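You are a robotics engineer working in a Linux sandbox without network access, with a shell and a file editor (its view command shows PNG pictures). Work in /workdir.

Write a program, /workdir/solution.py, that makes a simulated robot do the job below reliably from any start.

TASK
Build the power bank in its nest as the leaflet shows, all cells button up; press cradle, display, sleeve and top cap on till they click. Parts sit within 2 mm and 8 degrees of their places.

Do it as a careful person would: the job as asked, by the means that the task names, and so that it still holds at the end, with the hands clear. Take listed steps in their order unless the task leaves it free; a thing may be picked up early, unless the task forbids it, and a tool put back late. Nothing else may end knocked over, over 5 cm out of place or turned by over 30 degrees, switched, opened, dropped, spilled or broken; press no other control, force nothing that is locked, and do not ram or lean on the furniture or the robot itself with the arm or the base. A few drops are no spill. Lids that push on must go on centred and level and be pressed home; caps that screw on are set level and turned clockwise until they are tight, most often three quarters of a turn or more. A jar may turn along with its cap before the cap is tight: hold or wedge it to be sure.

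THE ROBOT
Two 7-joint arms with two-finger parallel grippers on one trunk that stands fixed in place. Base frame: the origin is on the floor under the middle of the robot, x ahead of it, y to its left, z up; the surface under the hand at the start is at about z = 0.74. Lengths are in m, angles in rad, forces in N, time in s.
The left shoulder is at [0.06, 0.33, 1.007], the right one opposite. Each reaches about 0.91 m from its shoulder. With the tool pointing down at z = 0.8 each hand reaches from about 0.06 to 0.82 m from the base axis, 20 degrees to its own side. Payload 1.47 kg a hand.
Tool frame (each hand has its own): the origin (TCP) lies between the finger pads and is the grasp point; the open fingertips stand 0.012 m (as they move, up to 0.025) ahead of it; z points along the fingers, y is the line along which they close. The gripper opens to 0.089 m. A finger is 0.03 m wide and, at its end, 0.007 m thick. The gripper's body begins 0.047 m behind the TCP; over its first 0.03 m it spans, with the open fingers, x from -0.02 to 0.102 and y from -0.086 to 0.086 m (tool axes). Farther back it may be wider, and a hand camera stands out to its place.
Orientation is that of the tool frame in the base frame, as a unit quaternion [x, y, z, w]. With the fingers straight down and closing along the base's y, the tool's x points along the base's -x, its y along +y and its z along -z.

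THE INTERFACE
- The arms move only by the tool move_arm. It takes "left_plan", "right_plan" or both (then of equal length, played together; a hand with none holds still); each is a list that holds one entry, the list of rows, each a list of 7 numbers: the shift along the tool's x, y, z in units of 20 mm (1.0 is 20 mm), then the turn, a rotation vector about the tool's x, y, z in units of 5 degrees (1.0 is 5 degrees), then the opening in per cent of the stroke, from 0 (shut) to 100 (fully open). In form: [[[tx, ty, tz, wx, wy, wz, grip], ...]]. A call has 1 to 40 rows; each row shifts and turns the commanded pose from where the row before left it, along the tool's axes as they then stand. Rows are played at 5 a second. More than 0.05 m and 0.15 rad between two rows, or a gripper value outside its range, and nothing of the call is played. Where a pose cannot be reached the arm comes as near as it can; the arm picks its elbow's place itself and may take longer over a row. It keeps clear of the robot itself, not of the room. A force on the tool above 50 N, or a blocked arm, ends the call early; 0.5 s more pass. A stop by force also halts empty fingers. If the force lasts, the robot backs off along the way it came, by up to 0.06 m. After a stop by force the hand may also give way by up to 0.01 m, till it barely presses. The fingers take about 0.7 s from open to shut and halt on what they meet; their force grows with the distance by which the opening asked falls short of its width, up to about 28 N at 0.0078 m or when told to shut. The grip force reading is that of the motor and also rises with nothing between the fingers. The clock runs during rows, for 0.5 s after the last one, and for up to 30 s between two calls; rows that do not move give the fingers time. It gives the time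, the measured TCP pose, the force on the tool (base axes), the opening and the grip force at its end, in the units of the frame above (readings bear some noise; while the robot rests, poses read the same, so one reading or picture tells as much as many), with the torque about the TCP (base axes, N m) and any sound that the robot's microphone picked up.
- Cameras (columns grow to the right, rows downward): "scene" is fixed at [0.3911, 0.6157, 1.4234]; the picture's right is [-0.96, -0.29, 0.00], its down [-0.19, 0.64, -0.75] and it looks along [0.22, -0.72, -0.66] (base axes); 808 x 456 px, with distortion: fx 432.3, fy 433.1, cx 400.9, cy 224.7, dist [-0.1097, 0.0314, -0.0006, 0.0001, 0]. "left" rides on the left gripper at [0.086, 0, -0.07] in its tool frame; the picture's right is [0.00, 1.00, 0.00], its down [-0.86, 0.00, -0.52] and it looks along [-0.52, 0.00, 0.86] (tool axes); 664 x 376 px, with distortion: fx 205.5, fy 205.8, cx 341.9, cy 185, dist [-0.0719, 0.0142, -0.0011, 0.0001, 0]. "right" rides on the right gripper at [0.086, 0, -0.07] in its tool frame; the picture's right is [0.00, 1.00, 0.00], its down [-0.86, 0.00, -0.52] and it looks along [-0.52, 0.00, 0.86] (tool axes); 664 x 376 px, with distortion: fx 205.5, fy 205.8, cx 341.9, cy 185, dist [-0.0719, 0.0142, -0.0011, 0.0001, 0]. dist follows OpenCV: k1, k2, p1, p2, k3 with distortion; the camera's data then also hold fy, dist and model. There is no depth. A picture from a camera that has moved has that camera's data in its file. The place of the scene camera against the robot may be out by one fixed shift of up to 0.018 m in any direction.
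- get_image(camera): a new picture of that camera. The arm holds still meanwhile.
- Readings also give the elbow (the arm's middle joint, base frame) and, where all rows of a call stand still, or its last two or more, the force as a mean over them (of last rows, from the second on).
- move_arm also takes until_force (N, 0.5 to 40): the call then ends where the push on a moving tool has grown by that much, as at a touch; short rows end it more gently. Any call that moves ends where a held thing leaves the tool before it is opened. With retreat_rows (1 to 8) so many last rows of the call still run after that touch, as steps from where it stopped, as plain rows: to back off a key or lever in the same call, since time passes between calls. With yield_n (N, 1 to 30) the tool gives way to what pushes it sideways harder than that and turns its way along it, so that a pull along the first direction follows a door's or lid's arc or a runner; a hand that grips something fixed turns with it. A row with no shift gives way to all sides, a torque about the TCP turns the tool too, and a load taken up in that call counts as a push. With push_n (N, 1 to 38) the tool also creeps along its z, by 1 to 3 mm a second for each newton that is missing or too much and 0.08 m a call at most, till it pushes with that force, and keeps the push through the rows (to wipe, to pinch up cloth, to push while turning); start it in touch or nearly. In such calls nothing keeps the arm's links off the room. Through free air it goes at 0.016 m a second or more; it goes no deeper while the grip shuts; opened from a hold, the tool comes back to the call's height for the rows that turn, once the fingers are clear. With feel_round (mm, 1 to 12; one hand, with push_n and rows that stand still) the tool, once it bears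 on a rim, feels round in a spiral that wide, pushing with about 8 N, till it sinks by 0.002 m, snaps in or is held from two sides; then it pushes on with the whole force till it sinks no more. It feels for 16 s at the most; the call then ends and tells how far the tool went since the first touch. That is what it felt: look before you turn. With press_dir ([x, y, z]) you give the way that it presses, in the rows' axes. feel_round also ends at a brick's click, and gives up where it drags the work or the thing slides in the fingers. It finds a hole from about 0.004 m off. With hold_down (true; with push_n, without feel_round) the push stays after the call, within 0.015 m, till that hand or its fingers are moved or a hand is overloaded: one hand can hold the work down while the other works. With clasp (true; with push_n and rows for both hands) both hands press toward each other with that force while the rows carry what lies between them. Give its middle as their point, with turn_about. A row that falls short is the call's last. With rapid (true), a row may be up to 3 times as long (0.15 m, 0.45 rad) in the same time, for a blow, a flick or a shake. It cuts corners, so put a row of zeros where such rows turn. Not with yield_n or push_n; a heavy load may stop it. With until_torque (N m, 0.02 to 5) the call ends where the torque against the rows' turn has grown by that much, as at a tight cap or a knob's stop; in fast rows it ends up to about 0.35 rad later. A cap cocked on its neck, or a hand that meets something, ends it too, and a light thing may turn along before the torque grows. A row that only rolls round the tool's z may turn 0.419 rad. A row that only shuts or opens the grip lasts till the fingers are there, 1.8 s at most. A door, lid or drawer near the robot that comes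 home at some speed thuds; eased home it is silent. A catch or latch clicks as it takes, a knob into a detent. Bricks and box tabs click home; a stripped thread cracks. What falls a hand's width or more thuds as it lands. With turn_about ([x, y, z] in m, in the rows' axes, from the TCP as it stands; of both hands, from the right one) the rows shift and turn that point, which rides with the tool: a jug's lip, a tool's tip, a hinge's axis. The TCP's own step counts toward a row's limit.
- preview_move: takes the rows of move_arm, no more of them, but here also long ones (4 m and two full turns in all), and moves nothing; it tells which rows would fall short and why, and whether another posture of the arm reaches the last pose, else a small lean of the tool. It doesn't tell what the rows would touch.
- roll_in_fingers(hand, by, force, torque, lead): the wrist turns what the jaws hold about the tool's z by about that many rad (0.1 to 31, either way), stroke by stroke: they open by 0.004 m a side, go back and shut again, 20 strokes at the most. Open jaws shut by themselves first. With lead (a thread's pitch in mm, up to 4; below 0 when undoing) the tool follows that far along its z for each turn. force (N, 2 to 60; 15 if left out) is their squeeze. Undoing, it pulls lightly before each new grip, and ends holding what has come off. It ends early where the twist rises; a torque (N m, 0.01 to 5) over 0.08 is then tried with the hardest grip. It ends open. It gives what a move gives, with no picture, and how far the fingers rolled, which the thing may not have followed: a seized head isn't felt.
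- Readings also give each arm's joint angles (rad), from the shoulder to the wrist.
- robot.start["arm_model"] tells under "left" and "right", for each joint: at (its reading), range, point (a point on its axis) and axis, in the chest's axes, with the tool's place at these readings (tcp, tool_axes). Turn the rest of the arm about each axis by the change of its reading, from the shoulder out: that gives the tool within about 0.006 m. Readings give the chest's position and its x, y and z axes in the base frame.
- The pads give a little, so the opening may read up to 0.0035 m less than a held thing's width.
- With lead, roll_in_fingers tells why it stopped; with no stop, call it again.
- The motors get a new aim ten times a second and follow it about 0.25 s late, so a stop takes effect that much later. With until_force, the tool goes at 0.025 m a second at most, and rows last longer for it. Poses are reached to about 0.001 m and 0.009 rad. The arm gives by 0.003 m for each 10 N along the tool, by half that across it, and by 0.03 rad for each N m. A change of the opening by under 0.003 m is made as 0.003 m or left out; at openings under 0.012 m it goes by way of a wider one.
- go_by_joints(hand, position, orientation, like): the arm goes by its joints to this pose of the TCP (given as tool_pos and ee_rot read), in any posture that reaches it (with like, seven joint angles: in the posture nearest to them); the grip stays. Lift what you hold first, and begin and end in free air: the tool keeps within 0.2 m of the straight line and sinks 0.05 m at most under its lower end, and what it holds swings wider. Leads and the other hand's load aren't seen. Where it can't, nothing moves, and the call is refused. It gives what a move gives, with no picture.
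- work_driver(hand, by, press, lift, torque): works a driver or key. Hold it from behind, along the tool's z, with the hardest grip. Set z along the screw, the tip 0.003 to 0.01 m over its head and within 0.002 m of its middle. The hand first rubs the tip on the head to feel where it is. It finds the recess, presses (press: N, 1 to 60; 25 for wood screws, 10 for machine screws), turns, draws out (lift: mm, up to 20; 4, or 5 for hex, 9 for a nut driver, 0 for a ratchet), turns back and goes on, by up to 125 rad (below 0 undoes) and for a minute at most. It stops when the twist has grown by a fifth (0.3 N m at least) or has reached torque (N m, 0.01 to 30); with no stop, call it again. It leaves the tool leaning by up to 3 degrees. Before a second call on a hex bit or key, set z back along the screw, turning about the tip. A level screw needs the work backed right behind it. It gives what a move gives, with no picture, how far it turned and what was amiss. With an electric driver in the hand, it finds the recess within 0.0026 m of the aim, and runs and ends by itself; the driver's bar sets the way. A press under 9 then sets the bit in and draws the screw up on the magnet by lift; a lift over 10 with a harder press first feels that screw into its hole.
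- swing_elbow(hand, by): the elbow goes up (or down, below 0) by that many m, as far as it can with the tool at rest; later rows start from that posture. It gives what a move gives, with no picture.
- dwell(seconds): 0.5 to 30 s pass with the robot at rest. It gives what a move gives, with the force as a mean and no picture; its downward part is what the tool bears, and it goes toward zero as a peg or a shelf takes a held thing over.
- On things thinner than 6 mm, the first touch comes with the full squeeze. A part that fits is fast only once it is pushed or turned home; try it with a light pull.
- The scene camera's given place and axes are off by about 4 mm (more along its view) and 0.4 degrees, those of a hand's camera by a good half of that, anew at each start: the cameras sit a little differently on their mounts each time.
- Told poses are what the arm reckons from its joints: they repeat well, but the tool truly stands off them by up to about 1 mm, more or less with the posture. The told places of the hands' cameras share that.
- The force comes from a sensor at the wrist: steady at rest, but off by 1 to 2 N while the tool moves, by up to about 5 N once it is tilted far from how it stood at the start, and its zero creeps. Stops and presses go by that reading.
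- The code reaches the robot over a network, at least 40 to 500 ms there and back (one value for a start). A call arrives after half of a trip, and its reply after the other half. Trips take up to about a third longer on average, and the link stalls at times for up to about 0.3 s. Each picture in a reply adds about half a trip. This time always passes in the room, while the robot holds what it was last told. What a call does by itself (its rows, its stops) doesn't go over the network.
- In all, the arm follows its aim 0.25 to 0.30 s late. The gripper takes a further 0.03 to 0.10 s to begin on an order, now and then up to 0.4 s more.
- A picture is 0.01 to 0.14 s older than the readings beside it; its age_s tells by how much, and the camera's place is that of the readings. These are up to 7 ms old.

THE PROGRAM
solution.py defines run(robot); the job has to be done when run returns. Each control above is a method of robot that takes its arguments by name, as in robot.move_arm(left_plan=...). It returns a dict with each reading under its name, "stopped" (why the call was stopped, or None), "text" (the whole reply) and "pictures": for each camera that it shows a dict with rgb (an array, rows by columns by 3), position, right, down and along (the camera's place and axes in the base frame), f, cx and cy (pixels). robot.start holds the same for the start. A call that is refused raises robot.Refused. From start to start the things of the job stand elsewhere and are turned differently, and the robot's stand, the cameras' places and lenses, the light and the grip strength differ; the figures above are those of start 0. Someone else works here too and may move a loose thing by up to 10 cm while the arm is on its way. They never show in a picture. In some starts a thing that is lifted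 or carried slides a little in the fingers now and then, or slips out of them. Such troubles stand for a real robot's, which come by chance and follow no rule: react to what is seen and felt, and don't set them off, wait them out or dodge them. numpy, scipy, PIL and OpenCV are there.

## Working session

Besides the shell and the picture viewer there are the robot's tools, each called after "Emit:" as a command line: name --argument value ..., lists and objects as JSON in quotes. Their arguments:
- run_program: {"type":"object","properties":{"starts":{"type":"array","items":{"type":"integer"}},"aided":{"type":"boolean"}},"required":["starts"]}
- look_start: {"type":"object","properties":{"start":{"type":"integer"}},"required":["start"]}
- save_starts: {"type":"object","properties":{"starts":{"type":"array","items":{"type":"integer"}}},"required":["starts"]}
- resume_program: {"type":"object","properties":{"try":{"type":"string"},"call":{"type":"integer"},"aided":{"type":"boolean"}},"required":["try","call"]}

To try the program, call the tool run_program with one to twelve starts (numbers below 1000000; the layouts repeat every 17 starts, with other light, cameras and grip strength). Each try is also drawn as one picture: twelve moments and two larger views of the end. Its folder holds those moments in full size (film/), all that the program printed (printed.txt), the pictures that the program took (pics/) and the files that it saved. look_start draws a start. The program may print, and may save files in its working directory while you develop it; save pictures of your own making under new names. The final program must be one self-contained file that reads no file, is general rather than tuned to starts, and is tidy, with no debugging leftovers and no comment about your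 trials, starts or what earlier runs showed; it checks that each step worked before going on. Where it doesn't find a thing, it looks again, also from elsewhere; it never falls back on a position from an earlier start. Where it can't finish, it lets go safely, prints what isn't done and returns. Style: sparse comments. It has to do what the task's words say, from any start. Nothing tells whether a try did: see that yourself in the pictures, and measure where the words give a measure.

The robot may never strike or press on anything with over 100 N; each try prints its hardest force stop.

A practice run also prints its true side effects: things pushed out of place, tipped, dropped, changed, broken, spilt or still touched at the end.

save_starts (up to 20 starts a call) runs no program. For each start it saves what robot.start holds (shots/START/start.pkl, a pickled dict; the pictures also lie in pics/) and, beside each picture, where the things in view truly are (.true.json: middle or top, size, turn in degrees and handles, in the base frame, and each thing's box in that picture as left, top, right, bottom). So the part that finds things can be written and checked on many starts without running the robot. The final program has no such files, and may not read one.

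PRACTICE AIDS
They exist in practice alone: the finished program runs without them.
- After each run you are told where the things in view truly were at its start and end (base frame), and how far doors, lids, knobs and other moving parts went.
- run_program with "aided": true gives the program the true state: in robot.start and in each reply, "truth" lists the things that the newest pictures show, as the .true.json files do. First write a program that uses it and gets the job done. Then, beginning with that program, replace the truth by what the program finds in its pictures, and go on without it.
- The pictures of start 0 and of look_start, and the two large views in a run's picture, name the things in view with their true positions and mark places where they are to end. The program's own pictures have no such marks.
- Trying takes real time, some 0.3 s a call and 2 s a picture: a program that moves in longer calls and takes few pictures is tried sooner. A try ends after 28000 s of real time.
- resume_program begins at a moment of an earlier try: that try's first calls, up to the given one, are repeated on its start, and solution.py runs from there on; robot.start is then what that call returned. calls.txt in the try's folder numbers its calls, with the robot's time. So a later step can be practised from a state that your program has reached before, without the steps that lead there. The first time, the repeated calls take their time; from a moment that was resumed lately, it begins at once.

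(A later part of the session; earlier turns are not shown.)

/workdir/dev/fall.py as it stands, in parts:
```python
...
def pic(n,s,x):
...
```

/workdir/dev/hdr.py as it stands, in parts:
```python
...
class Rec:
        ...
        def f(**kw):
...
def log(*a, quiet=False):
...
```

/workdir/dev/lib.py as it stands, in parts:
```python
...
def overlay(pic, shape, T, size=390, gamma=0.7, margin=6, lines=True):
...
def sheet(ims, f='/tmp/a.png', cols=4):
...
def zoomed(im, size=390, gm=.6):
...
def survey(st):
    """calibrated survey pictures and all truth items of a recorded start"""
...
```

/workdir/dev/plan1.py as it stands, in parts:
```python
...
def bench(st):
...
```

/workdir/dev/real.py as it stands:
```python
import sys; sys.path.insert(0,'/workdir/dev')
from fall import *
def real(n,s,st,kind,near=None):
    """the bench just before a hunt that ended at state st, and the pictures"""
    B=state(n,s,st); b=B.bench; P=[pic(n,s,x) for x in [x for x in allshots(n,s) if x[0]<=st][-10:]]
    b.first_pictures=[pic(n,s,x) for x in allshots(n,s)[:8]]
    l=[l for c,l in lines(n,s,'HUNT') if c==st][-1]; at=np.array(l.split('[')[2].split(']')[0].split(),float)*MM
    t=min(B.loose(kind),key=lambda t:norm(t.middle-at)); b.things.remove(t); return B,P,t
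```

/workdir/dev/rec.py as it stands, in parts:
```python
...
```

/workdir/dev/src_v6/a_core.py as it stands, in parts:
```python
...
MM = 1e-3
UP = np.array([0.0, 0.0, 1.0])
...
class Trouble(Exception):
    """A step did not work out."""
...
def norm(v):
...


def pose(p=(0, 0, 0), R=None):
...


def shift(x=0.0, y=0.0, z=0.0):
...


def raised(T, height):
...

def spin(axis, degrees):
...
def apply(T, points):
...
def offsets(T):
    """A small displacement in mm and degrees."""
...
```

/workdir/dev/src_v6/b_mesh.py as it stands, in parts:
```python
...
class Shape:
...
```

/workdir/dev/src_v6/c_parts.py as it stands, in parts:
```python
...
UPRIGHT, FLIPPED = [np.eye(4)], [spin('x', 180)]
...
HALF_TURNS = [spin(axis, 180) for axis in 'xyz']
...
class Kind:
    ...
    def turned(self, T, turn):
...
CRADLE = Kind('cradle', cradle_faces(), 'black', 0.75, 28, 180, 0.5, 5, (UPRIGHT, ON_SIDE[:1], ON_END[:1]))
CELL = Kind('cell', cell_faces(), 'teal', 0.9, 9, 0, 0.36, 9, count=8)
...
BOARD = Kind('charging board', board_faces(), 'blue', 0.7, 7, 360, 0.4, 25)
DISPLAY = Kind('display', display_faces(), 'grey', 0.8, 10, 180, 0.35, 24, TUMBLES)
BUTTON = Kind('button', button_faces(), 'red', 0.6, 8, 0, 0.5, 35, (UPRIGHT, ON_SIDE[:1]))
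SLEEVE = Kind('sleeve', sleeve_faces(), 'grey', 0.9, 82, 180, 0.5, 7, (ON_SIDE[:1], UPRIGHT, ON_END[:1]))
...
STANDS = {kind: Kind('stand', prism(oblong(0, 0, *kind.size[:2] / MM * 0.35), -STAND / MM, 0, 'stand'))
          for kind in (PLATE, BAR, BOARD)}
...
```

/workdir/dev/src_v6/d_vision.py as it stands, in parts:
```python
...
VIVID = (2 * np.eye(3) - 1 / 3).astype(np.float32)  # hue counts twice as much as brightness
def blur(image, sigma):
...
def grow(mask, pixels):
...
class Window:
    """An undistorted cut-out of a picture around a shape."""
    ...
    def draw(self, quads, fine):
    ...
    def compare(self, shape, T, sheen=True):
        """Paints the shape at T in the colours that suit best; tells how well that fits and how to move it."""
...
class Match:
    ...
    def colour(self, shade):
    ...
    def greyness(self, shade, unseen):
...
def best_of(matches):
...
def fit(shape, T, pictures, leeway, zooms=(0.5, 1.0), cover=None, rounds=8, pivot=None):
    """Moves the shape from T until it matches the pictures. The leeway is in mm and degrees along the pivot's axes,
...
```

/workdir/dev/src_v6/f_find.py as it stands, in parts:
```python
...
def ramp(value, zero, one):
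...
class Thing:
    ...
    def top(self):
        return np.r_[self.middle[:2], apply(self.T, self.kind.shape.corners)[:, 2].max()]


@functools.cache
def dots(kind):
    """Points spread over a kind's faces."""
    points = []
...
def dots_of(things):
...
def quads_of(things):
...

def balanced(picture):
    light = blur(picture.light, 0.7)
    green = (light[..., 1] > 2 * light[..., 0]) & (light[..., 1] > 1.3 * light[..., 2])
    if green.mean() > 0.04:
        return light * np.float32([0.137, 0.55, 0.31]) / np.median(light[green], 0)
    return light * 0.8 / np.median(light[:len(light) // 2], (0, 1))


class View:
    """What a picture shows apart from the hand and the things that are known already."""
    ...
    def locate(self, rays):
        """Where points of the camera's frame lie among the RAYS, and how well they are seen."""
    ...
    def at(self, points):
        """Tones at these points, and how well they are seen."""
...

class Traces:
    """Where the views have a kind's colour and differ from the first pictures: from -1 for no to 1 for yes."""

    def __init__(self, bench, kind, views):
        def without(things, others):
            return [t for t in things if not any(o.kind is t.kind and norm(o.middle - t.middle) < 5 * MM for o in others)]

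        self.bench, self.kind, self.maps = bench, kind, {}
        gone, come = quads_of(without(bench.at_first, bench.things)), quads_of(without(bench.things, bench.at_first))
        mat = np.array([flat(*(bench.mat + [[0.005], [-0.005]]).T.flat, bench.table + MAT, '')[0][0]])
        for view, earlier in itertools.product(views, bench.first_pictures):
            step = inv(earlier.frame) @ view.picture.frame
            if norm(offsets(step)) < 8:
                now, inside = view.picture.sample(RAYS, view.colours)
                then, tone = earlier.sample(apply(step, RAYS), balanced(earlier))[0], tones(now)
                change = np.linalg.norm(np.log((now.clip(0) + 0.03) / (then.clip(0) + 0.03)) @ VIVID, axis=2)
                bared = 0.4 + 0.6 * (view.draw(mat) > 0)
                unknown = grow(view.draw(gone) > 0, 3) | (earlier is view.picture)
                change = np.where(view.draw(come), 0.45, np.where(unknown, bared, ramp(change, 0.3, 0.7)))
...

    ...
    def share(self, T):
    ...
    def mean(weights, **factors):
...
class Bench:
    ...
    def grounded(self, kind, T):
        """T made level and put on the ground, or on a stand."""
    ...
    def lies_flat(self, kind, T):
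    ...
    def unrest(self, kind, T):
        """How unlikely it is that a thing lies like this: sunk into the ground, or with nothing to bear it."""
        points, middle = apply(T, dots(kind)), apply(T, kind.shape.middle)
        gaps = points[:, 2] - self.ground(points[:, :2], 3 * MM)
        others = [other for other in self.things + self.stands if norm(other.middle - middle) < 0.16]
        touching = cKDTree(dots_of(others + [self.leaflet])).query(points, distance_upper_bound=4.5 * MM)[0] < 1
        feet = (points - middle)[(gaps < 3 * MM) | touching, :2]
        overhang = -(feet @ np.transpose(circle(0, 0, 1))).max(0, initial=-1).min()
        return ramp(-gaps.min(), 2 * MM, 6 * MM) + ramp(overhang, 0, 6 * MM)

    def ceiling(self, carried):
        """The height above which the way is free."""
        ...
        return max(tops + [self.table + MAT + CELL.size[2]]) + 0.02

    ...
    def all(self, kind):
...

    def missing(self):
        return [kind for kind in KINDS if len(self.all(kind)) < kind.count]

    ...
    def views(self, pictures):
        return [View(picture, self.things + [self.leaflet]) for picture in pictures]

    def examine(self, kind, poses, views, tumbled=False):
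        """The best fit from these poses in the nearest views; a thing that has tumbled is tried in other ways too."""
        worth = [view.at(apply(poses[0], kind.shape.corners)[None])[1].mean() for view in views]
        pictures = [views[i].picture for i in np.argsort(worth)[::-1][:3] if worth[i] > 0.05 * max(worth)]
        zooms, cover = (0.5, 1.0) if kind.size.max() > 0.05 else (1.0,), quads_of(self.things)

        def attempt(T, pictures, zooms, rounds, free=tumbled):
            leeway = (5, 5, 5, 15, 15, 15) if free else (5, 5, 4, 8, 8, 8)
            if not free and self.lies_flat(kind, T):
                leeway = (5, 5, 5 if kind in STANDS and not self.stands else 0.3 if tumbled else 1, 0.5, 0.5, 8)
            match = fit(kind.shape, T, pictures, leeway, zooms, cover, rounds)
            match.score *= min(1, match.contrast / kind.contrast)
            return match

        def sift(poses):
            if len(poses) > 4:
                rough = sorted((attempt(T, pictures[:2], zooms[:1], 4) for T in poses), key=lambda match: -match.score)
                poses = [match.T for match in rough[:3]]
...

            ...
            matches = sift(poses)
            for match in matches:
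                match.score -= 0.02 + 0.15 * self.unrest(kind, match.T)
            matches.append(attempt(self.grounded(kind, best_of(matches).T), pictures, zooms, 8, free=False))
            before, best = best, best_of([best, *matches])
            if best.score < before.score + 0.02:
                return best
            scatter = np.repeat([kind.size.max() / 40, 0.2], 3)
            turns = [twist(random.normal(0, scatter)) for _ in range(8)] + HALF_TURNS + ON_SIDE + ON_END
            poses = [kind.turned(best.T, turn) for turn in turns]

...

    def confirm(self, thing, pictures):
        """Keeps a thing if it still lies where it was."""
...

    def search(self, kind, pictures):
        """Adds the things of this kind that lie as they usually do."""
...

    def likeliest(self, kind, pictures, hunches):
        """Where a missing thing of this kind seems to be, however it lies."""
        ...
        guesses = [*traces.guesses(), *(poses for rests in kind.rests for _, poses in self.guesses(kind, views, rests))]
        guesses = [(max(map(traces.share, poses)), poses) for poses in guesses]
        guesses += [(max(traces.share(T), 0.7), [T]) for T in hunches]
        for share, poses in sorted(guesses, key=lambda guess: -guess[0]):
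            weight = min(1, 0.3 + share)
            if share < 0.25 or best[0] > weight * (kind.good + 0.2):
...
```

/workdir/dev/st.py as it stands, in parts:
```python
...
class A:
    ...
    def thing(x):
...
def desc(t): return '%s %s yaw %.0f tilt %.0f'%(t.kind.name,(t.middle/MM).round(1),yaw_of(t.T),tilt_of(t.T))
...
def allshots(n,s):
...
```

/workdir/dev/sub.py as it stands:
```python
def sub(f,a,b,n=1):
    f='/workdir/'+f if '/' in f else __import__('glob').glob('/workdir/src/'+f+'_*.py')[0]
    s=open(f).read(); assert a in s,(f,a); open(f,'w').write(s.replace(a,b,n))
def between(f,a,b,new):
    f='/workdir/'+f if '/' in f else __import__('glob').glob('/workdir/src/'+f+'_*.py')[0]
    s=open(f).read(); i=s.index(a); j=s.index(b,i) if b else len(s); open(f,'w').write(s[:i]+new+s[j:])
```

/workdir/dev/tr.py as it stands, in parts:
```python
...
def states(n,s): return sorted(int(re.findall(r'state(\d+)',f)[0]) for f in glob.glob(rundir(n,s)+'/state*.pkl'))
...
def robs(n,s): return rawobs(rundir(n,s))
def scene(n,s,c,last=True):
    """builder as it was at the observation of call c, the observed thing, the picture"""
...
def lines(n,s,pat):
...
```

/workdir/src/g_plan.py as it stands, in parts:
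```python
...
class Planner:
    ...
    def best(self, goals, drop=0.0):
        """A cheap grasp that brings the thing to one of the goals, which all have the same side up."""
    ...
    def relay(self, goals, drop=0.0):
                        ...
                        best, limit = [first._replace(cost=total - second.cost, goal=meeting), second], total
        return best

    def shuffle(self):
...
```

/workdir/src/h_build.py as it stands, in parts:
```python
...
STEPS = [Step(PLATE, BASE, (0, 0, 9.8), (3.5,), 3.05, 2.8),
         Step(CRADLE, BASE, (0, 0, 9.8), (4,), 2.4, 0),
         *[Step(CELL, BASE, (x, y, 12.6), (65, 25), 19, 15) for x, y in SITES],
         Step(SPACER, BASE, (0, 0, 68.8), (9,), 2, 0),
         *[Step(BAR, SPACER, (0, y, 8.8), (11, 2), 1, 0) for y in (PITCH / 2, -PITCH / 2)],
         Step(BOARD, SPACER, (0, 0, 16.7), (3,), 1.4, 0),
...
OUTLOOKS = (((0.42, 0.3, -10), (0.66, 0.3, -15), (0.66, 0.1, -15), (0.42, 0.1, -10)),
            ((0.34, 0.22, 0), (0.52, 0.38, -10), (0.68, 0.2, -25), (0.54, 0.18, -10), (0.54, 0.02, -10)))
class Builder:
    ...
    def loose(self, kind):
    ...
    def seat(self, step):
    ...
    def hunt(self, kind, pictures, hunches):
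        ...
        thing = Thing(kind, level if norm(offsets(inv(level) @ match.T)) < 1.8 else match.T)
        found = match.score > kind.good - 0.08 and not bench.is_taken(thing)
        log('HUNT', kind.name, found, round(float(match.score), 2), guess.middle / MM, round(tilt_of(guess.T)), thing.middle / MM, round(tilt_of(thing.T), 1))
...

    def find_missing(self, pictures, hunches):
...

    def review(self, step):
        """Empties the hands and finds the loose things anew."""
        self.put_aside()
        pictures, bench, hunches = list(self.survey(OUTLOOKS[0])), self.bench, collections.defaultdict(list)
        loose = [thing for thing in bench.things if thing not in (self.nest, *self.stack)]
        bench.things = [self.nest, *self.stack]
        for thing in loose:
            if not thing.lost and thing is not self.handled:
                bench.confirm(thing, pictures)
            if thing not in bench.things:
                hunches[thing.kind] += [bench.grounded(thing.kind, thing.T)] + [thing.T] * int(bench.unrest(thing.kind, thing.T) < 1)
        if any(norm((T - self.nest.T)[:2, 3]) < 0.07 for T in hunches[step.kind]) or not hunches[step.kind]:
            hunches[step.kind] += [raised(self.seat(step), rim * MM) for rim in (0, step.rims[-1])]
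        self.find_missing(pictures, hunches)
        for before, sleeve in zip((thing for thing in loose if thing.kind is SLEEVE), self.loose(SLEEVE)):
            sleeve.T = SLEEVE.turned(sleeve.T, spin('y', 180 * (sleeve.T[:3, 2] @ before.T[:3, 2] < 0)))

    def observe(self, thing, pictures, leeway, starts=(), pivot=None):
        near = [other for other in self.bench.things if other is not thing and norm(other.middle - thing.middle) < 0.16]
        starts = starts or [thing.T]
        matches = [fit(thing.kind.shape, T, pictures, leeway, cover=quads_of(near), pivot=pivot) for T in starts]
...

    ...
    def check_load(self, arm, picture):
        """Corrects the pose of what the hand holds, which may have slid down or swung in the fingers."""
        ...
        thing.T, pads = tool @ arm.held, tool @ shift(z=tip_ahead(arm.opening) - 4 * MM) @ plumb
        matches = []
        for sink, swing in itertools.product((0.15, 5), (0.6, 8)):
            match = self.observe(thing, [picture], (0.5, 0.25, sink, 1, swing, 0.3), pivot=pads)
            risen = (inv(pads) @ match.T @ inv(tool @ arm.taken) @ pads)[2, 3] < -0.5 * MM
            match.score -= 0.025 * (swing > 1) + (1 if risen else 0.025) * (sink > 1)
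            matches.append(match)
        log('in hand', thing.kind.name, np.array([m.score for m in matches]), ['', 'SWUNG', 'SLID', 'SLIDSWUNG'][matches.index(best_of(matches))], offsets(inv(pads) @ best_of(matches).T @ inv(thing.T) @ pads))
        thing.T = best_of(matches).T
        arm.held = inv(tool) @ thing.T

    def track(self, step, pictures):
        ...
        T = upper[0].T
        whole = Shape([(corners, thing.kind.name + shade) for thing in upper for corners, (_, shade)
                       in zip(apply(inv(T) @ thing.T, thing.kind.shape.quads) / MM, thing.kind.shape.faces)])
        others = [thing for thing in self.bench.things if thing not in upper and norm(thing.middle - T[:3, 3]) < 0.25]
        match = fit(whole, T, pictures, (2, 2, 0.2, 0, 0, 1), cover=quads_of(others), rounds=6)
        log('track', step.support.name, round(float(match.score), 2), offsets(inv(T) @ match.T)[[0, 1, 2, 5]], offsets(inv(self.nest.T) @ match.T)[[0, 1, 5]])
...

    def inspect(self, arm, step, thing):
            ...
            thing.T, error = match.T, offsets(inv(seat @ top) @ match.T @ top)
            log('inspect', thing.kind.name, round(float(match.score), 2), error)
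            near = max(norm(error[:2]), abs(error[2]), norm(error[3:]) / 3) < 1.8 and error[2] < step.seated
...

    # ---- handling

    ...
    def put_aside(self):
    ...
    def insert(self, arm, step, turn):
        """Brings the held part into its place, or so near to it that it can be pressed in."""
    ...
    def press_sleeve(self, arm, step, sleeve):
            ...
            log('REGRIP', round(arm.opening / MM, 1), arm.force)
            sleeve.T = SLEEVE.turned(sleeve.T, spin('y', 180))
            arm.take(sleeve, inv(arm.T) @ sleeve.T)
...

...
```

```bash
cd /workdir && cat > /tmp/v.py <<'EOF'
import sys; sys.path.insert(0,'/workdir/dev')
from real import *
for st in (141,195):
    B,P,t=real(31,64,st,CELL); b=B.bench; seat=B.seat(STEPS[2]); ims=[]
    for ps in (P[:8],P):
        V=b.views(ps); w=[v.at(apply(seat,CELL.shape.corners)[None])[1].mean() for v in V]; pics=[V[i].picture for i in np.argsort(w)[::-1][:3]]
        for T in (seat,t.T):
          for lee,z in (((.1,)*6,(1,)),((5,5,5,15,15,15),(1,)),((5,5,5,15,15,15),(.5,1))):
            m=fit(CELL.shape,T,pics,lee,z,quads_of(b.things)); print(len(ps),round(m.score,2),round(m.contrast),offsets(inv(seat)@m.T).round(1),b.unrest(CELL,m.T).round(2),m.greyness('ring',1),m.colour('wrap'))
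    if st==141: sheet([overlay(p,CELL.shape,T,200) for T in (seat,t.T) for p in pics],cols=6)
EOF
python3 /tmp/v.py
```

```text
8 0.68 55 [ 0.  -0.   0.1  0.   0.  -0. ] 0.0 0.8916771730883087 [39.754 76.101 57.748]
8 0.72 53 [-1.1  0.2  0.7  0.5  1.1  3.6] 0.0 0.8946178713224238 [33.898 74.727 55.634]
8 0.69 46 [-4.  -2.2  0.8 -1.8  3.7 -2.2] 0.0 0.8919692596330396 [39.011 75.161 56.839]
8 0.66 39 [-7.8 -4.6  1.  -1.   8.3 38.7] 0.0 0.8888104392103255 [36.292 72.373 54.172]
8 0.68 39 [-8.  -3.6  1.2 -0.6  8.  34.5] 0.0 0.889594777765956 [38.846 73.449 55.531]
8 0.68 39 [-7.9 -3.7  1.2 -0.8  7.9 34. ] 0.0 0.8898557449020427 [38.863 73.315 55.444]
10 0.64 56 [ 0.  -0.1  0.   0.1  0.   0. ] 0.0 0.8758202025130623 [47.716 76.511 59.236]
10 0.73 51 [-2.4 -2.4  0.4 -1.5  2.4 -2.5] 0.0 0.8751554297495228 [41.094 76.343 57.837]
10 0.72 52 [-3.2 -2.4  0.4 -1.7  3.1 -5.1] 0.0 0.8747773292745789 [42.322 76.449 58.127]
10 0.68 50 [-7.8 -4.7  1.  -1.   8.3 38.7] 0.0 0.8728398745422139 [43.902 74.931 57.424]
10 0.68 50 [-7.8 -4.6  1.  -0.2  8.4 49.1] 0.0 0.8728395285750464 [43.676 74.816 57.271]
10 0.68 51 [-7.8 -4.6  1.  -0.2  8.4 48.5] 0.0 0.8727983905235358 [44.279 75.163 57.625]
8 0.69 51 [-0.  -0.   0.1  0.  -0.  -0. ] 0.0 0.89216222479649 [40.82  77.306 58.739]
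8 0.73 52 [-1.2  0.2  0.7  0.6  1.   6.4] 0.0 0.8949439767938346 [34.468 75.854 56.439]
8 0.68 35 [-7.7 -4.3  1.2 -3.6  6.9 -1.1] 0.0 0.8898913591612985 [38.403 73.705 55.506]
8 0.36 18 [-3.5 -5.8 -9.2 -5.6 -2.1 19.8] 0.0 0.5961444909258311 [42.978 71.47  54.794]
8 0.41 14 [-6.5 -4.7 -9.9 -2.1  0.8 19.8] 0.0 0.5665836630553364 [36.876 68.26  51.045]
8 0.42 14 [-6.4 -4.9 -9.9 -2.2  0.7 22.1] 0.0 0.5982856613082194 [40.119 70.659 53.34 ]
10 0.67 53 [ 0.  -0.1  0.   0.1  0.   0. ] 0.0 0.8768731781190653 [43.907 75.977 58.282]
10 0.72 43 [-2.9 -3.6  0.5 -2.9  2.7 -3. ] 0.0 0.8762505139507634 [40.638 76.156 57.701]
10 0.7 43 [-2.9 -3.8  0.5 -2.9  2.8  1.5] 0.0 0.8765583380989107 [41.115 75.838 57.555]
10 0.56 21 [-3.5 -5.8 -9.2 -5.6 -2.1 19.8] 0.0 0.7812895909883358 [40.722 65.333 50.512]
10 0.56 22 [-3.9 -5.4 -8.3 -5.2 -0.8 29.3] 0.0 0.783144839846086 [40.71  66.254 51.036]
10 0.56 23 [-4.1 -5.3 -8.3 -5.  -0.6 29. ] 0.0 0.7819480657461227 [41.601 66.901 51.725]
```

View /tmp/a.png

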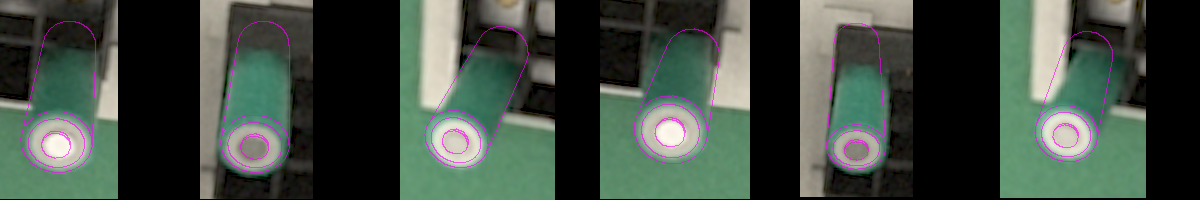

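```bash
cd /workdir && cat > /tmp/e.py <<'EOF'
import sys; sys.path.insert(0,'/workdir/dev')
from sub import *
sub('f',"""                change = np.linalg.norm(np.log((now.clip(0) + 0.03) / (then.clip(0) + 0.03)) @ VIVID, axis=2)
                bared = 0.4 + 0.6 * (view.draw(mat) > 0)
""","""                ratio = np.log((now.clip(0) + 0.03) / (then.clip(0) + 0.03))
                shadow = blur(ratio.mean(2, keepdims=True).clip(-1, 0), 3)
                change = np.linalg.norm(np.where(view.near[..., None], 2 * (ratio - shadow), ratio) @ VIVID, axis=2)
                bared = 0.4 + 0.6 * (view.draw(mat) > 0) * (view.near == 0)
""")
sub('f',"""        touching = cKDTree(dots_of(others + [self.leaflet])).query(points, distance_upper_bound=4.5 * MM)[0] < 1
""","""        others = dots_of(others + [self.leaflet])
        touching = cKDTree(others).query(points, distance_upper_bound=4.5 * MM)[0] < 1
        core = (kind.size / 2 - 2.6 * MM) * (1 if kind.period else (0.75, 0.75, 1)) * (kind in (CELL, DISPLAY, BUTTON))
        pierced = (np.abs(apply(inv(T), others) - kind.shape.middle) < core).all(1).any()
""")
sub('f',"        return ramp(-gaps.min(), 2 * MM, 6 * MM) + ramp(overhang, 0, 6 * MM)","        return ramp(-gaps.min(), 2 * MM, 6 * MM) + ramp(overhang, 0, 6 * MM) + 2 * pierced")
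sub('f',"sunk into the ground, or","sunk into something, or")
sub('f',"""            for match in matches:
                match.score -= 0.02 + 0.15 * self.unrest(kind, match.T)
            matches.append(attempt(self.grounded(kind, best_of(matches).T), pictures, zooms, 8, free=False))
""","""            matches.append(attempt(self.grounded(kind, best_of(matches).T), pictures, zooms, 8, free=False))
""")
sub('f',"""            match.score *= min(1, match.contrast / kind.contrast)
""","""            match.score *= min(1, match.contrast / kind.contrast)
            if tumbled and rounds > 4:
                match.score -= 0.02 * free + 0.15 * self.unrest(kind, match.T)
""")
EOF
python3 /tmp/e.py; cat > /tmp/v.py <<'EOF'
import sys; sys.path.insert(0,'/workdir/dev')
from real import *
B,P,t=real(31,67,351,DISPLAY); b=B.bench; V=b.views(P[:8]); tr=Traces(b,DISPLAY,V); x=np.array([.649,.053,.757])
u=b.likeliest(DISPLAY,P[:8],[])
T=pose(x-t.middle)@t.T
for turn in UPRIGHT+HALF_TURNS:
    V.sort(key=lambda v:-v.at(x[None,None])[1].sum()); m=fit(DISPLAY.shape,DISPLAY.turned(T,turn),[v.picture for v in V[:3]],(2,2,2,5,5,5),(1,),quads_of(b.things)); print(m.score,m.contrast,desc(Thing(DISPLAY,m.T)),tr.share(m.T))
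ims=[]
for v in V[:4]:
    sp,w=v.locate(apply(inv(v.picture.frame),x[None,None])); u,r=sp[0,0].astype(int)
    cut=lambda a: a[max(r-40,0):r+40,max(u-40,0):u+40]
    ims+=[zoomed(cut(np.dstack([127+127*tr.maps[v]]*3)),160,1)]
sheet(ims)
EOF
V=1 python3 /tmp/v.py
```

```text
  likely display 0.99 0.61 [650.626 341.956 750.311] 0 1
0.6825144 76.04387054443359 display [649.6  53.1 756.3] yaw -89 tilt 91 0.8424694327970356
0.68434304 76.04792175292968 display [649.6  53.1 756.3] yaw -89 tilt 89 0.840597233492552
0.68434304 76.04792175292968 display [649.6  53.1 756.3] yaw 91 tilt 89 0.8405972334516847
0.6825144 76.04387054443359 display [649.6  53.1 756.3] yaw 91 tilt 91 0.8424694327319471
```

View /tmp/a.png

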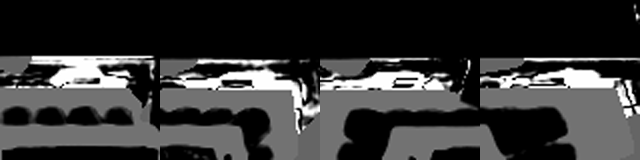

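```bash
cd /workdir && cat > /tmp/e.py <<'EOF'
import sys; sys.path.insert(0,'/workdir/dev')
from sub import *
sub('f',"def balanced(picture):",'''def merged(things, T):
    """The things as one shape at T."""
    return Shape([(corners, thing.kind.name + shade) for thing in things for corners, (_, shade)
                  in zip(apply(inv(T) @ thing.T, thing.kind.shape.quads) / MM, thing.kind.shape.faces)])


def novelty(thing, known, pictures):
    """The share of the edges round a thing that it explains and the known things do not."""
    shapes, left = (merged(known + [thing], thing.T), merged(known, thing.T)), np.ones(2)
    for picture in pictures:
        window = Window(picture, thing.kind.shape, thing.T)
        window.valid &= grow(window.draw(quads_of([thing]), 1)[1] > window.draw(quads_of(known), 1)[1], 4)
        both, bare = (window.compare(shape, thing.T) or dict(left=0, whole=0) for shape in shapes)
        left += both['left'], bare['left'] + both['whole'] - bare['whole']
    return 1 - left[0] / left[1]


def balanced(picture):''')
sub('h',"""        whole = Shape([(corners, thing.kind.name + shade) for thing in upper for corners, (_, shade)
                       in zip(apply(inv(T) @ thing.T, thing.kind.shape.quads) / MM, thing.kind.shape.faces)])
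""","")
sub('h',"match = fit(whole, T,","match = fit(merged(upper, T), T,")
sub('f',"""            if best.score < before.score + 0.02:
""","""            if best.score < before.score + 0.02:
                new = novelty(Thing(kind, best.T), self.around(best.T[:3, 3]), pictures)
                log('    new', round(float(best.score), 2), round(new, 2), quiet=True)
                best.score = min(best.score, 1.3 * new)
""")
sub('f',"""        others = [other for other in self.things + self.stands if norm(other.middle - middle) < 0.16]
        others = dots_of(others + [self.leaflet])
""","""        others = dots_of(self.around(middle))
""")
sub('f',"    def missing(self):","""    def around(self, point):
        return [other for other in self.things + self.stands if norm(other.middle - point) < 0.18] + [self.leaflet]

    def missing(self):""")
sub('f',"View(picture, self.things + [self.leaflet])","View(picture, self.things + self.stands + [self.leaflet])")
sub('f',"""        guesses = [(max(map(traces.share, poses)), poses) for poses in guesses]
        guesses += [(max(traces.share(T), 0.7), [T]) for T in hunches]
        for share, poses in sorted(guesses, key=lambda guess: -guess[0]):
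""","""        guesses = [(max(map(traces.share, poses)), poses) for poses in guesses]
        guesses += [(max(traces.share(T), 0.7), [T]) for T in hunches if self.unrest(kind, T) < 1]
        for share, poses in sorted(guesses, key=lambda guess: -guess[0]):
""")
sub('h',"""[bench.grounded(thing.kind, thing.T)] + [thing.T] * int(bench.unrest(thing.kind, thing.T) < 1)""","""[thing.T, bench.grounded(thing.kind, thing.T)]""")
sub('h',"""        for before, sleeve in zip((thing for thing in loose if thing.kind is SLEEVE), self.loose(SLEEVE)):
            sleeve.T = SLEEVE.turned(sleeve.T, spin('y', 180 * (sleeve.T[:3, 2] @ before.T[:3, 2] < 0)))
""","")
sub('h',"""        found = match.score > kind.good - 0.08""","""        if kind in (CRADLE, BUTTON, SLEEVE) and thing.T[:3, 2] @ (UP / 2 + sum(T[:3, 2] for T in hunches[:1])) < 0:
            thing.turn_over()
        found = match.score > kind.good - 0.08""")
sub('h',"sleeve.T = SLEEVE.turned(sleeve.T, spin('y', 180))","sleeve.turn_over()")
sub('f',"""[:, 2].max()]

""","""[:, 2].max()]

    def turn_over(self):
        self.T = self.kind.turned(self.T, spin('y', 180))

""")
EOF
python3 /tmp/e.py; V=1 python3 /tmp/v.py | head -30; cat >> dev/real.py <<'EOF'
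def one(a):
    import lib; L=[]; lib.log=lambda *a,quiet=False: L.append(' '.join(map(str,a)))
    n,s,c,l=a; kind=KN[re.search('HUNT (.*?) (True|False)',l)[1]]; B,P,t=real(n,s,c,kind); b=B.bench; t0=time.time(); step=STEPS[len(B.stack)-1]
    u=b.likeliest(kind,P[:8],[raised(B.seat(step),r*MM) for r in (0,step.rims[-1])]); L.append('close'); m=b.examine(kind,[t.T],b.views(P),True)
    print(s,c,desc(t),'->',u and desc(u),'%.0fs'%(time.time()-t0),' '.join('%s/%s'%tuple(x.split()[1:3]) if 'new' in x else '|' for x in L if 'likely' not in x),flush=True)
if __name__=='__main__':
    import multiprocessing as mp
    n=int(sys.argv[1]); S=[int(d.split('start')[-1]) for d in glob.glob('/workdir/runs/%03d_*'%n)]
    with mp.Pool(2) as p: p.map(one,[(n,s,c,l) for s in S for c,l in lines(n,s,'HUNT') if c in states(n,s)[1:]],1)
EOF
python3 dev/real.py 31
```

```text
    new 0.67 0.44
  likely display 0.86 0.57 [649.515  53.003 756.138] 92 12
0.6825144 76.04387054443359 display [649.6  53.1 756.3] yaw -89 tilt 91 0.8424694327970356
0.68434304 76.04792175292968 display [649.6  53.1 756.3] yaw -89 tilt 89 0.840597233492552
0.68434304 76.04792175292968 display [649.6  53.1 756.3] yaw 91 tilt 89 0.8405972334516847
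0.6825144 76.04387054443359 display [649.6  53.1 756.3] yaw 91 tilt 91 0.8424694327319471
52 381 button [664.5 211.7 752. ] yaw 8 tilt 180 -> button [664.9 211.6 751.3] yaw 9 tilt 176 4s 0.76/0.8 | 0.78/0.78
51 136 cell [609.3  -3.8 792.1] yaw 98 tilt 2 -> cell [610.2  -5.  791.8] yaw -99 tilt 1 7s 0.42/0.23 0.65/0.66 | 0.72/0.68
51 378 charging board [620.6 -34.6 838. ] yaw -90 tilt 1 -> charging board [620.2 -34.4 837.8] yaw -90 tilt 0 7s 0.48/0.39 0.48/0.39 | 0.4/0.27
64 141 cell [607.8 -49.9 791.9] yaw -51 tilt 8 -> cell [609.2 -51.7 791.9] yaw -92 tilt 4 7s 0.83/0.11 0.67/0.67 | 0.36/0.6
51 567 top cap [623.5 -37.6 841.3] yaw -90 tilt 2 -> top cap [623.2 -37.4 841.1] yaw -90 tilt 2 20s 0.51/-0.07 0.52/-0.1 0.61/0.58 0.61/0.58 0.41/0.03 | 0.52/0.5
64 195 cell [607.6 -48.3 781.8] yaw -70 tilt 6 -> cell [608.2 -49.5 792.2] yaw -77 tilt 8 15s 0.37/0.59 0.3/0.46 0.67/0.01 0.23/0.37 0.26/0.2 0.22/0.38 | 0.25/0.43
64 323 cell [ 622.  -209.1  755. ] yaw 113 tilt 90 -> cell [ 621.3 -209.   755. ] yaw -50 tilt 90 17s 0.5/0.49 0.5/0.49 0.42/0.49 0.5/0.49 0.5/0.49 0.5/0.49 0.11/-1.26 0.09/-0.98 | 0.59/0.58
67 351 display [656.9  88.8 752.5] yaw -91 tilt 90 -> display [649.5  53.  756.1] yaw -89 tilt 92 6s 0.67/0.44 | 0.64/-0.02
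64 457 spacer [722.1  -4.2 755.8] yaw 140 tilt 180 -> spacer [722.3  -4.3 756.2] yaw -40 tilt 180 18s 0.73/0.74 0.73/0.73 0.45/-0.73 0.62/0.02 0.62/0.02 | 0.77/0.77
66 201 cell [585.6 -76.1 778.3] yaw -171 tilt 0 -> cell [585.6 -76.2 778.3] yaw 6 tilt 0 7s 0.73/0.74 | 0.73/0.74
58 102 cradle [675.9  21.2 761. ] yaw 7 tilt 0 -> cradle [676.1  21.3 761. ] yaw 7 tilt 0 26s 0.38/0.09 0.38/0.09 0.68/0.7 0.47/0.13 0.38/-1.09 0.38/-1.1 0.68/0.7 | 0.7/0.69
66 284 cell [ 660.1 -238.   754.8] yaw 22 tilt 90 -> cell [ 660.  -237.9  755.3] yaw -32 tilt 90 24s 0.54/0.55 0.56/0.55 0.56/0.55 0.56/0.55 0.56/0.55 0.56/0.55 0.56/0.55 0.46/-0.34 0.55/-1.19 | 0.6/0.6
66 421 contact bar [485.6 320.3 757.5] yaw -94 tilt 0 -> contact bar [485.6 320.2 757.3] yaw -94 tilt 0 6s 0.78/0.69 | 0.81/0.73
66 537 sleeve [410.7 -10.6 766.5] yaw -173 tilt 90 -> sleeve [411.3 -10.5 767.1] yaw -173 tilt 90 10s 0.73/0.74 | 0.69/0.69
55 139 cell [607.7 -48.2 781.4] yaw 93 tilt 6 -> cell [610.  -54.  791.2] yaw -93 tilt 0 7s 0.69/0.72 | 0.26/0.43
66 681 sleeve [564.8  74.9 789.4] yaw -91 tilt 6 -> sleeve [568.4  65.9 796.9] yaw 89 tilt 1 34s 0.6/-0.08 0.6/0.38 0.6/0.21 0.43/-0.25 | 0.46/0.11
55 308 cell [ 784.1 -236.   755.1] yaw -180 tilt 90 -> cell [ 784.5 -234.5  754.6] yaw 0 tilt 91 20s 0.53/0.53 0.53/0.53 0.53/0.53 0.54/0.53 0.53/0.53 0.4/-1.53 0.26/-0.82 0.53/0.53 0.53/0.53 | 0.55/0.55
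55 405 cell [ 525.2 -109.1  778.6] yaw -23 tilt 0 -> cell [ 525.2 -109.1  778.4] yaw -94 tilt 0 13s 0.22/0.38 0.25/-0.85 0.39/-1.27 0.76/0.78 | 0.71/0.72
```

```bash
cd /workdir && cat > dev/nov.py <<'EOF'
import sys; sys.path.insert(0,'/workdir/dev')
from fall import *
def one(s):
    R=[]
    for c,l in lines(31,s,'inspect'):
        B,t,p,arm=scene(31,s,c); k=[u for u in B.bench.around(t.middle) if u is not t]; m=fit(t.kind.shape,t.T,[p],(.1,)*6,(1,),quads_of(k),1)
        # the same place in the picture taken before the part was lowered
        x=[x for x in allshots(31,s) if x[0]<c][-2]; q=pic(31,s,x); f=B.observe(t,[q],(1,1,1.5,3,3,3))
        R.append((t.kind.name,s,c,m.score,novelty(t,k,[p]),m.greyness('ring',1),f.score,novelty(Thing(t.kind,f.T),k,[q])))
    return R
if __name__=='__main__':
    import multiprocessing as mp
    with mp.Pool(2) as p: R=sum(p.map(one,[51,52,54,55,56,58,62,63,64,65,66,67],1),[])
    for k in {r[0] for r in R}:
        v=np.array([r[1:] for r in R if r[0]==k],float); print(k,len(v),'nov',np.percentile(v[:,3],(0,5,50)),'absent score',np.percentile(v[:,5],(50,90)),'nov',np.percentile(v[:,6],(50,90))); print(v[np.argsort(v[:,3])[:2],:5], np.sort(v[:,4])[:3])
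EOF
time python3 dev/nov.py
```

```text
button 8 nov [0.582 0.583 0.61 ] absent score [0.181 0.272] nov [-0.071  0.012]
[[ 66.    493.      0.732   0.582   1.   ]
 [ 62.    347.      0.709   0.585   1.   ]] [1. 1. 1.]
spacer 10 nov [0.312 0.431 0.6  ] absent score [0.378 0.415] nov [-0.574 -0.202]
[[ 64.    510.      0.487   0.312   1.   ]
 [ 65.    251.      0.643   0.576   1.   ]] [1. 1. 1.]
charging board 14 nov [0.122 0.16  0.235] absent score [0.421 0.434] nov [-0.391  0.187]
[[ 51.    346.      0.297   0.122   1.   ]
 [ 51.    344.      0.338   0.18    1.   ]] [1. 1. 1.]
contact plate 12 nov [0.664 0.691 0.75 ] absent score [0.711 0.742] nov [-0.01  0.11]
[[51.    60.     0.703  0.664  1.   ]
 [65.    64.     0.754  0.714  1.   ]] [1. 1. 1.]
cell 97 nov [-1.315  0.353  0.584] absent score [0.362 0.467] nov [-0.363 -0.018]
[[ 64.    215.      0.36   -1.315   0.   ]
 [ 55.    222.      0.386  -0.007   0.731]] [0.    0.34  0.682]
contact bar 20 nov [0.315 0.356 0.414] absent score [0.26  0.299] nov [-0.746 -0.236]
[[ 51.    327.      0.484   0.315   1.   ]
 [ 66.    438.      0.546   0.358   1.   ]] [1. 1. 1.]
real	0m14.238s
user	0m25.991s
sys	0m0.459s
```

```bash
cd /workdir && cat > /tmp/e.py <<'EOF'
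import sys; sys.path.insert(0,'/workdir/dev')
from sub import *
between('f',"def novelty(","def balanced(","")
sub('f',"    def ceiling(self, carried):",'''    def novelty(self, thing, pictures):
        """The share of the edges round a thing that it explains and the other things do not."""
        others = [other for other in self.around(thing.middle) if other is not thing]
        shapes, left = (merged(others + [thing], thing.T), merged(others, thing.T)), np.ones(2)
        for picture in pictures:
            window = Window(picture, thing.kind.shape, thing.T)
            window.valid &= grow(window.draw(quads_of([thing]), 1)[1] > window.draw(quads_of(others), 1)[1], 4)
            both, bare = (window.compare(shape, thing.T) or dict(left=0, whole=0) for shape in shapes)
            left += both['left'], bare['left'] + both['whole'] - bare['whole']
        return 1 - left[0] / left[1]

    def ceiling(self, carried):''')
between('f',"    def examine(self","        def sift(poses):",'''    def examine(self, kind, poses, views, tumbled=False):
        """The best fit from these poses in the nearest views; a thing that has tumbled is tried in other ways too."""
        pictures = nearest(views, Thing(kind, poses[0]))
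        zooms, cover = (0.5, 1.0) if kind.size.max() > 0.05 else (1.0,), quads_of(self.things)

        def attempt(T, pictures, zooms, rounds, free=tumbled):
            leeway = (5, 5, 5, 15, 15, 15) if free else (5, 5, 4, 8, 8, 8)
            if not free and self.lies_flat(kind, T):
                leeway = (5, 5, 5 if kind in STANDS and not self.stands else 0.3 if tumbled else 1, 0.5, 0.5, 8)
            match = fit(kind.shape, T, pictures, leeway, zooms, cover, rounds)
            match.score *= min(1, match.contrast / kind.contrast)
            if tumbled and rounds > 4:
                match.score = min(match.score, (match.score + 2 * self.novelty(Thing(kind, match.T), pictures)) / 2.5)
                match.score -= 0.02 * free + 0.15 * self.unrest(kind, match.T)
            return match

''')
between('f',"                new = novelty(Thing","                return best\n            scatter","")
sub('f',"class Traces:",'''def nearest(views, thing):
    """The pictures that show a thing best."""
    worth = [view.at(apply(thing.T, thing.kind.shape.corners)[None])[1].mean() for view in views]
    return [views[i].picture for i in np.argsort(worth)[::-1][:3] if worth[i] > 0.05 * max(worth)]


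class Traces:''')
between('f',"    def confirm(self","    def search(self",'''    def confirm(self, thing, views):
        """Adds a thing if it is seen where it is thought to lie."""
        kind, pictures = thing.kind, nearest(views, thing)
        match = fit(kind.shape, thing.T, pictures, (2, 2, 1, 1, 1, 3), cover=quads_of(self.things))
        seen = Thing(kind, match.T)
        log('  confirm', kind.name, round(float(match.score), 2), round(self.novelty(seen, pictures), 2), offsets(inv(thing.T) @ match.T), quiet=True)
        if (match.score > kind.good - 0.08 and norm(seen.middle - thing.middle) < 4 * MM
                and self.novelty(seen, pictures) > kind.good / 2):
            self.things.append(thing)

''')
between('h',"    def review(self","    def observe(self",'''    def review(self, step):
        """Empties the hands and finds the loose things anew."""
        self.put_aside()
        pictures, bench, hunches = list(self.survey(OUTLOOKS[0])), self.bench, collections.defaultdict(list)
        loose = [thing for thing in bench.things if thing not in (self.nest, *self.stack)]
        bench.things = [self.nest, *self.stack]
        views = bench.views(pictures)
        for thing in loose:
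            if not thing.lost and thing is not self.handled:
                bench.confirm(thing, views)
        for thing in [thing for thing in loose if thing not in bench.things]:
            hunches[thing.kind] += [thing.T, bench.grounded(thing.kind, thing.T)]
        if step.kind in bench.missing():
            seated = Thing(step.kind, self.seat(step))
            seated.take_after(hunches[step.kind])
            bench.confirm(seated, views)
            hunches[step.kind].append(raised(seated.T, step.rims[-1] * MM))
        self.find_missing(pictures, hunches)

''')
between('h',"        if kind in (CRADLE, BUTTON, SLEEVE) and thing.T","        found = match.score","        thing.take_after(hunches)\n")
sub('f',"""spin('y', 180))

""",'''spin('y', 180))

    def take_after(self, poses):
        """A thing that looks the same on its head is taken to have kept the end up that it had in the first pose."""
        if self.kind in (CRADLE, BUTTON, SLEEVE) and self.T[:3, 2] @ (UP / 2 + sum(T[:3, 2] for T in poses[:1])) < 0:
            self.turn_over()

''')
between('h',"            log('inspect'","    # ---- handling",'''            thing.score = self.bench.novelty(thing, pictures) * (match.greyness('ring', 1) > 0.65)
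            log('inspect', thing.kind.name, round(float(match.score), 2), error, round(thing.score, 2))
            low = -1.8 < error[2] < (2.3 if thing.kind is BOARD else min(step.seated, 1.8))
            if low and max(norm(error[:2]), norm(error[3:]) / 3) < 1.8 and thing.score > thing.kind.good / 4:
                return True
        if thing.score < thing.kind.good / 4:
            raise Trouble(f'the {thing.kind.name} is not to be seen in its place')
        return False

''')
between('h',"        matches = []\n        for sink, swing","        log('in hand'",'''        matches = []
        for sink, swing in itertools.product((0, 2, 6, 10), (0.6, 8)):
            start = pads @ shift(z=sink * MM) @ inv(pads) @ thing.T
            match = self.observe(thing, [picture], (0.5, 0.25, 5 if sink else 0.15, 1, swing, 0.3), [start], pads)
            risen = (inv(pads) @ match.T @ inv(tool @ arm.taken) @ pads)[2, 3] < -0.5 * MM
            match.score -= 0.025 * (swing > 1) + (1 if risen else 0.025) * (sink > 1)
            matches.append(match)
''')
sub('h',"""['', 'SWUNG', 'SLID', 'SLIDSWUNG'][matches""","""(['', 'SWUNG'] + 3 * ['SLID', 'SLIDSWUNG'])[matches""")
EOF
python3 /tmp/e.py; cat > dev/inh.py <<'EOF'
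import sys; sys.path.insert(0,'/workdir/dev')
from fall import *
import lib
def one(a):
    n,s=a; out=[]; L=[]; lib.log=lambda *a,quiet=False: L.append(a); t0=time.time(); N=0; lastc=-9
    for c,l in lines(n,s,'in hand'):
        second=c-lastc<3; lastc=c
        if second and (c%3 and 'S' not in l): continue
        B,t,p,arm=scene(n,s,c); T0=[o for o in robs(n,s) if o['call']==c][0]['T0']
        arm.load,arm.held,arm.taken,arm.opening=t,inv(p.tool)@T0,inv(p.tool)@T0,p.opening
        B.check_load(arm,p); arm.load=None; N+=1; old=np.array(l.split('[')[2].split(']')[0].split(),float)
        if norm(old-L[-1][4])>1: print(n,s,c,t.kind.name,old[[2,4]],'->',L[-1][4][[2,4]].round(1),L[-1][2].round(2),flush=True)
    return (time.time()-t0)/N
if __name__=='__main__':
    import multiprocessing as mp
    with mp.Pool(2) as p: print(np.mean(p.map(one,[(31,s) for s in (51,52,54,55,56,58,62,63,64,65,66,67)],1)))
EOF
time python3 dev/inh.py
```

```text
31 54 356 button [0.02 0.11] -> [10.6  0. ] [0.67 0.66 0.65 0.63 0.67 0.04 0.66 0.65]
31 55 179 cell [  5.22 -12.72] -> [  6.5 -12. ] [0.43 0.45 0.42 0.56 0.42 0.57 0.42 0.56]
31 55 338 cell [0.4 6.9] -> [8.1 0.1] [0.37 0.38 0.33 0.3  0.55 0.53 0.56 0.53]
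31 55 345 cell [-0.01  0.03] -> [ 7.6 -7.5] [0.38 0.36 0.44 0.5  0.45 0.5  0.45 0.5 ]
31 55 352 cell [ 0.02 -0.05] -> [ 7.1 -8.8] [0.35 0.33 0.42 0.5  0.42 0.52 0.42 0.52]
31 55 354 cell [0.2  4.74] -> [7.9 0.1] [0.34 0.34 0.33 0.35 0.37 0.35 0.38 0.36]
31 55 359 cell [ 4.58 -0.17] -> [ 4.8 -7.2] [0.34 0.32 0.43 0.45 0.43 0.45 0.34 0.44]
31 55 361 cell [  1.01 -11.93] -> [0.  0.1] [0.43 0.4  0.4  0.37 0.24 0.34 0.24 0.21]
31 58 323 contact bar [0.03 4.98] -> [0.4 9.5] [ 0.52  0.55 -0.42  0.54 -0.42  0.57  0.43  0.44]
31 58 415 sleeve [-0.16 -0.48] -> [ 4.5 -0.8] [0.51 0.49 0.51 0.48 0.5  0.48 0.52 0.49]
31 58 417 sleeve [-0.04  0.26] -> [5.3 0.3] [0.52 0.5  0.5  0.49 0.55 0.53 0.55 0.53]
31 66 488 button [0.02 0.12] -> [10.9  0. ] [0.66 0.65 0.66 0.64 0.66 0.63 0.68 0.66]
0.6589475630315436
real	1m49.640s
user	3m27.236s
sys	0m0.951s
```

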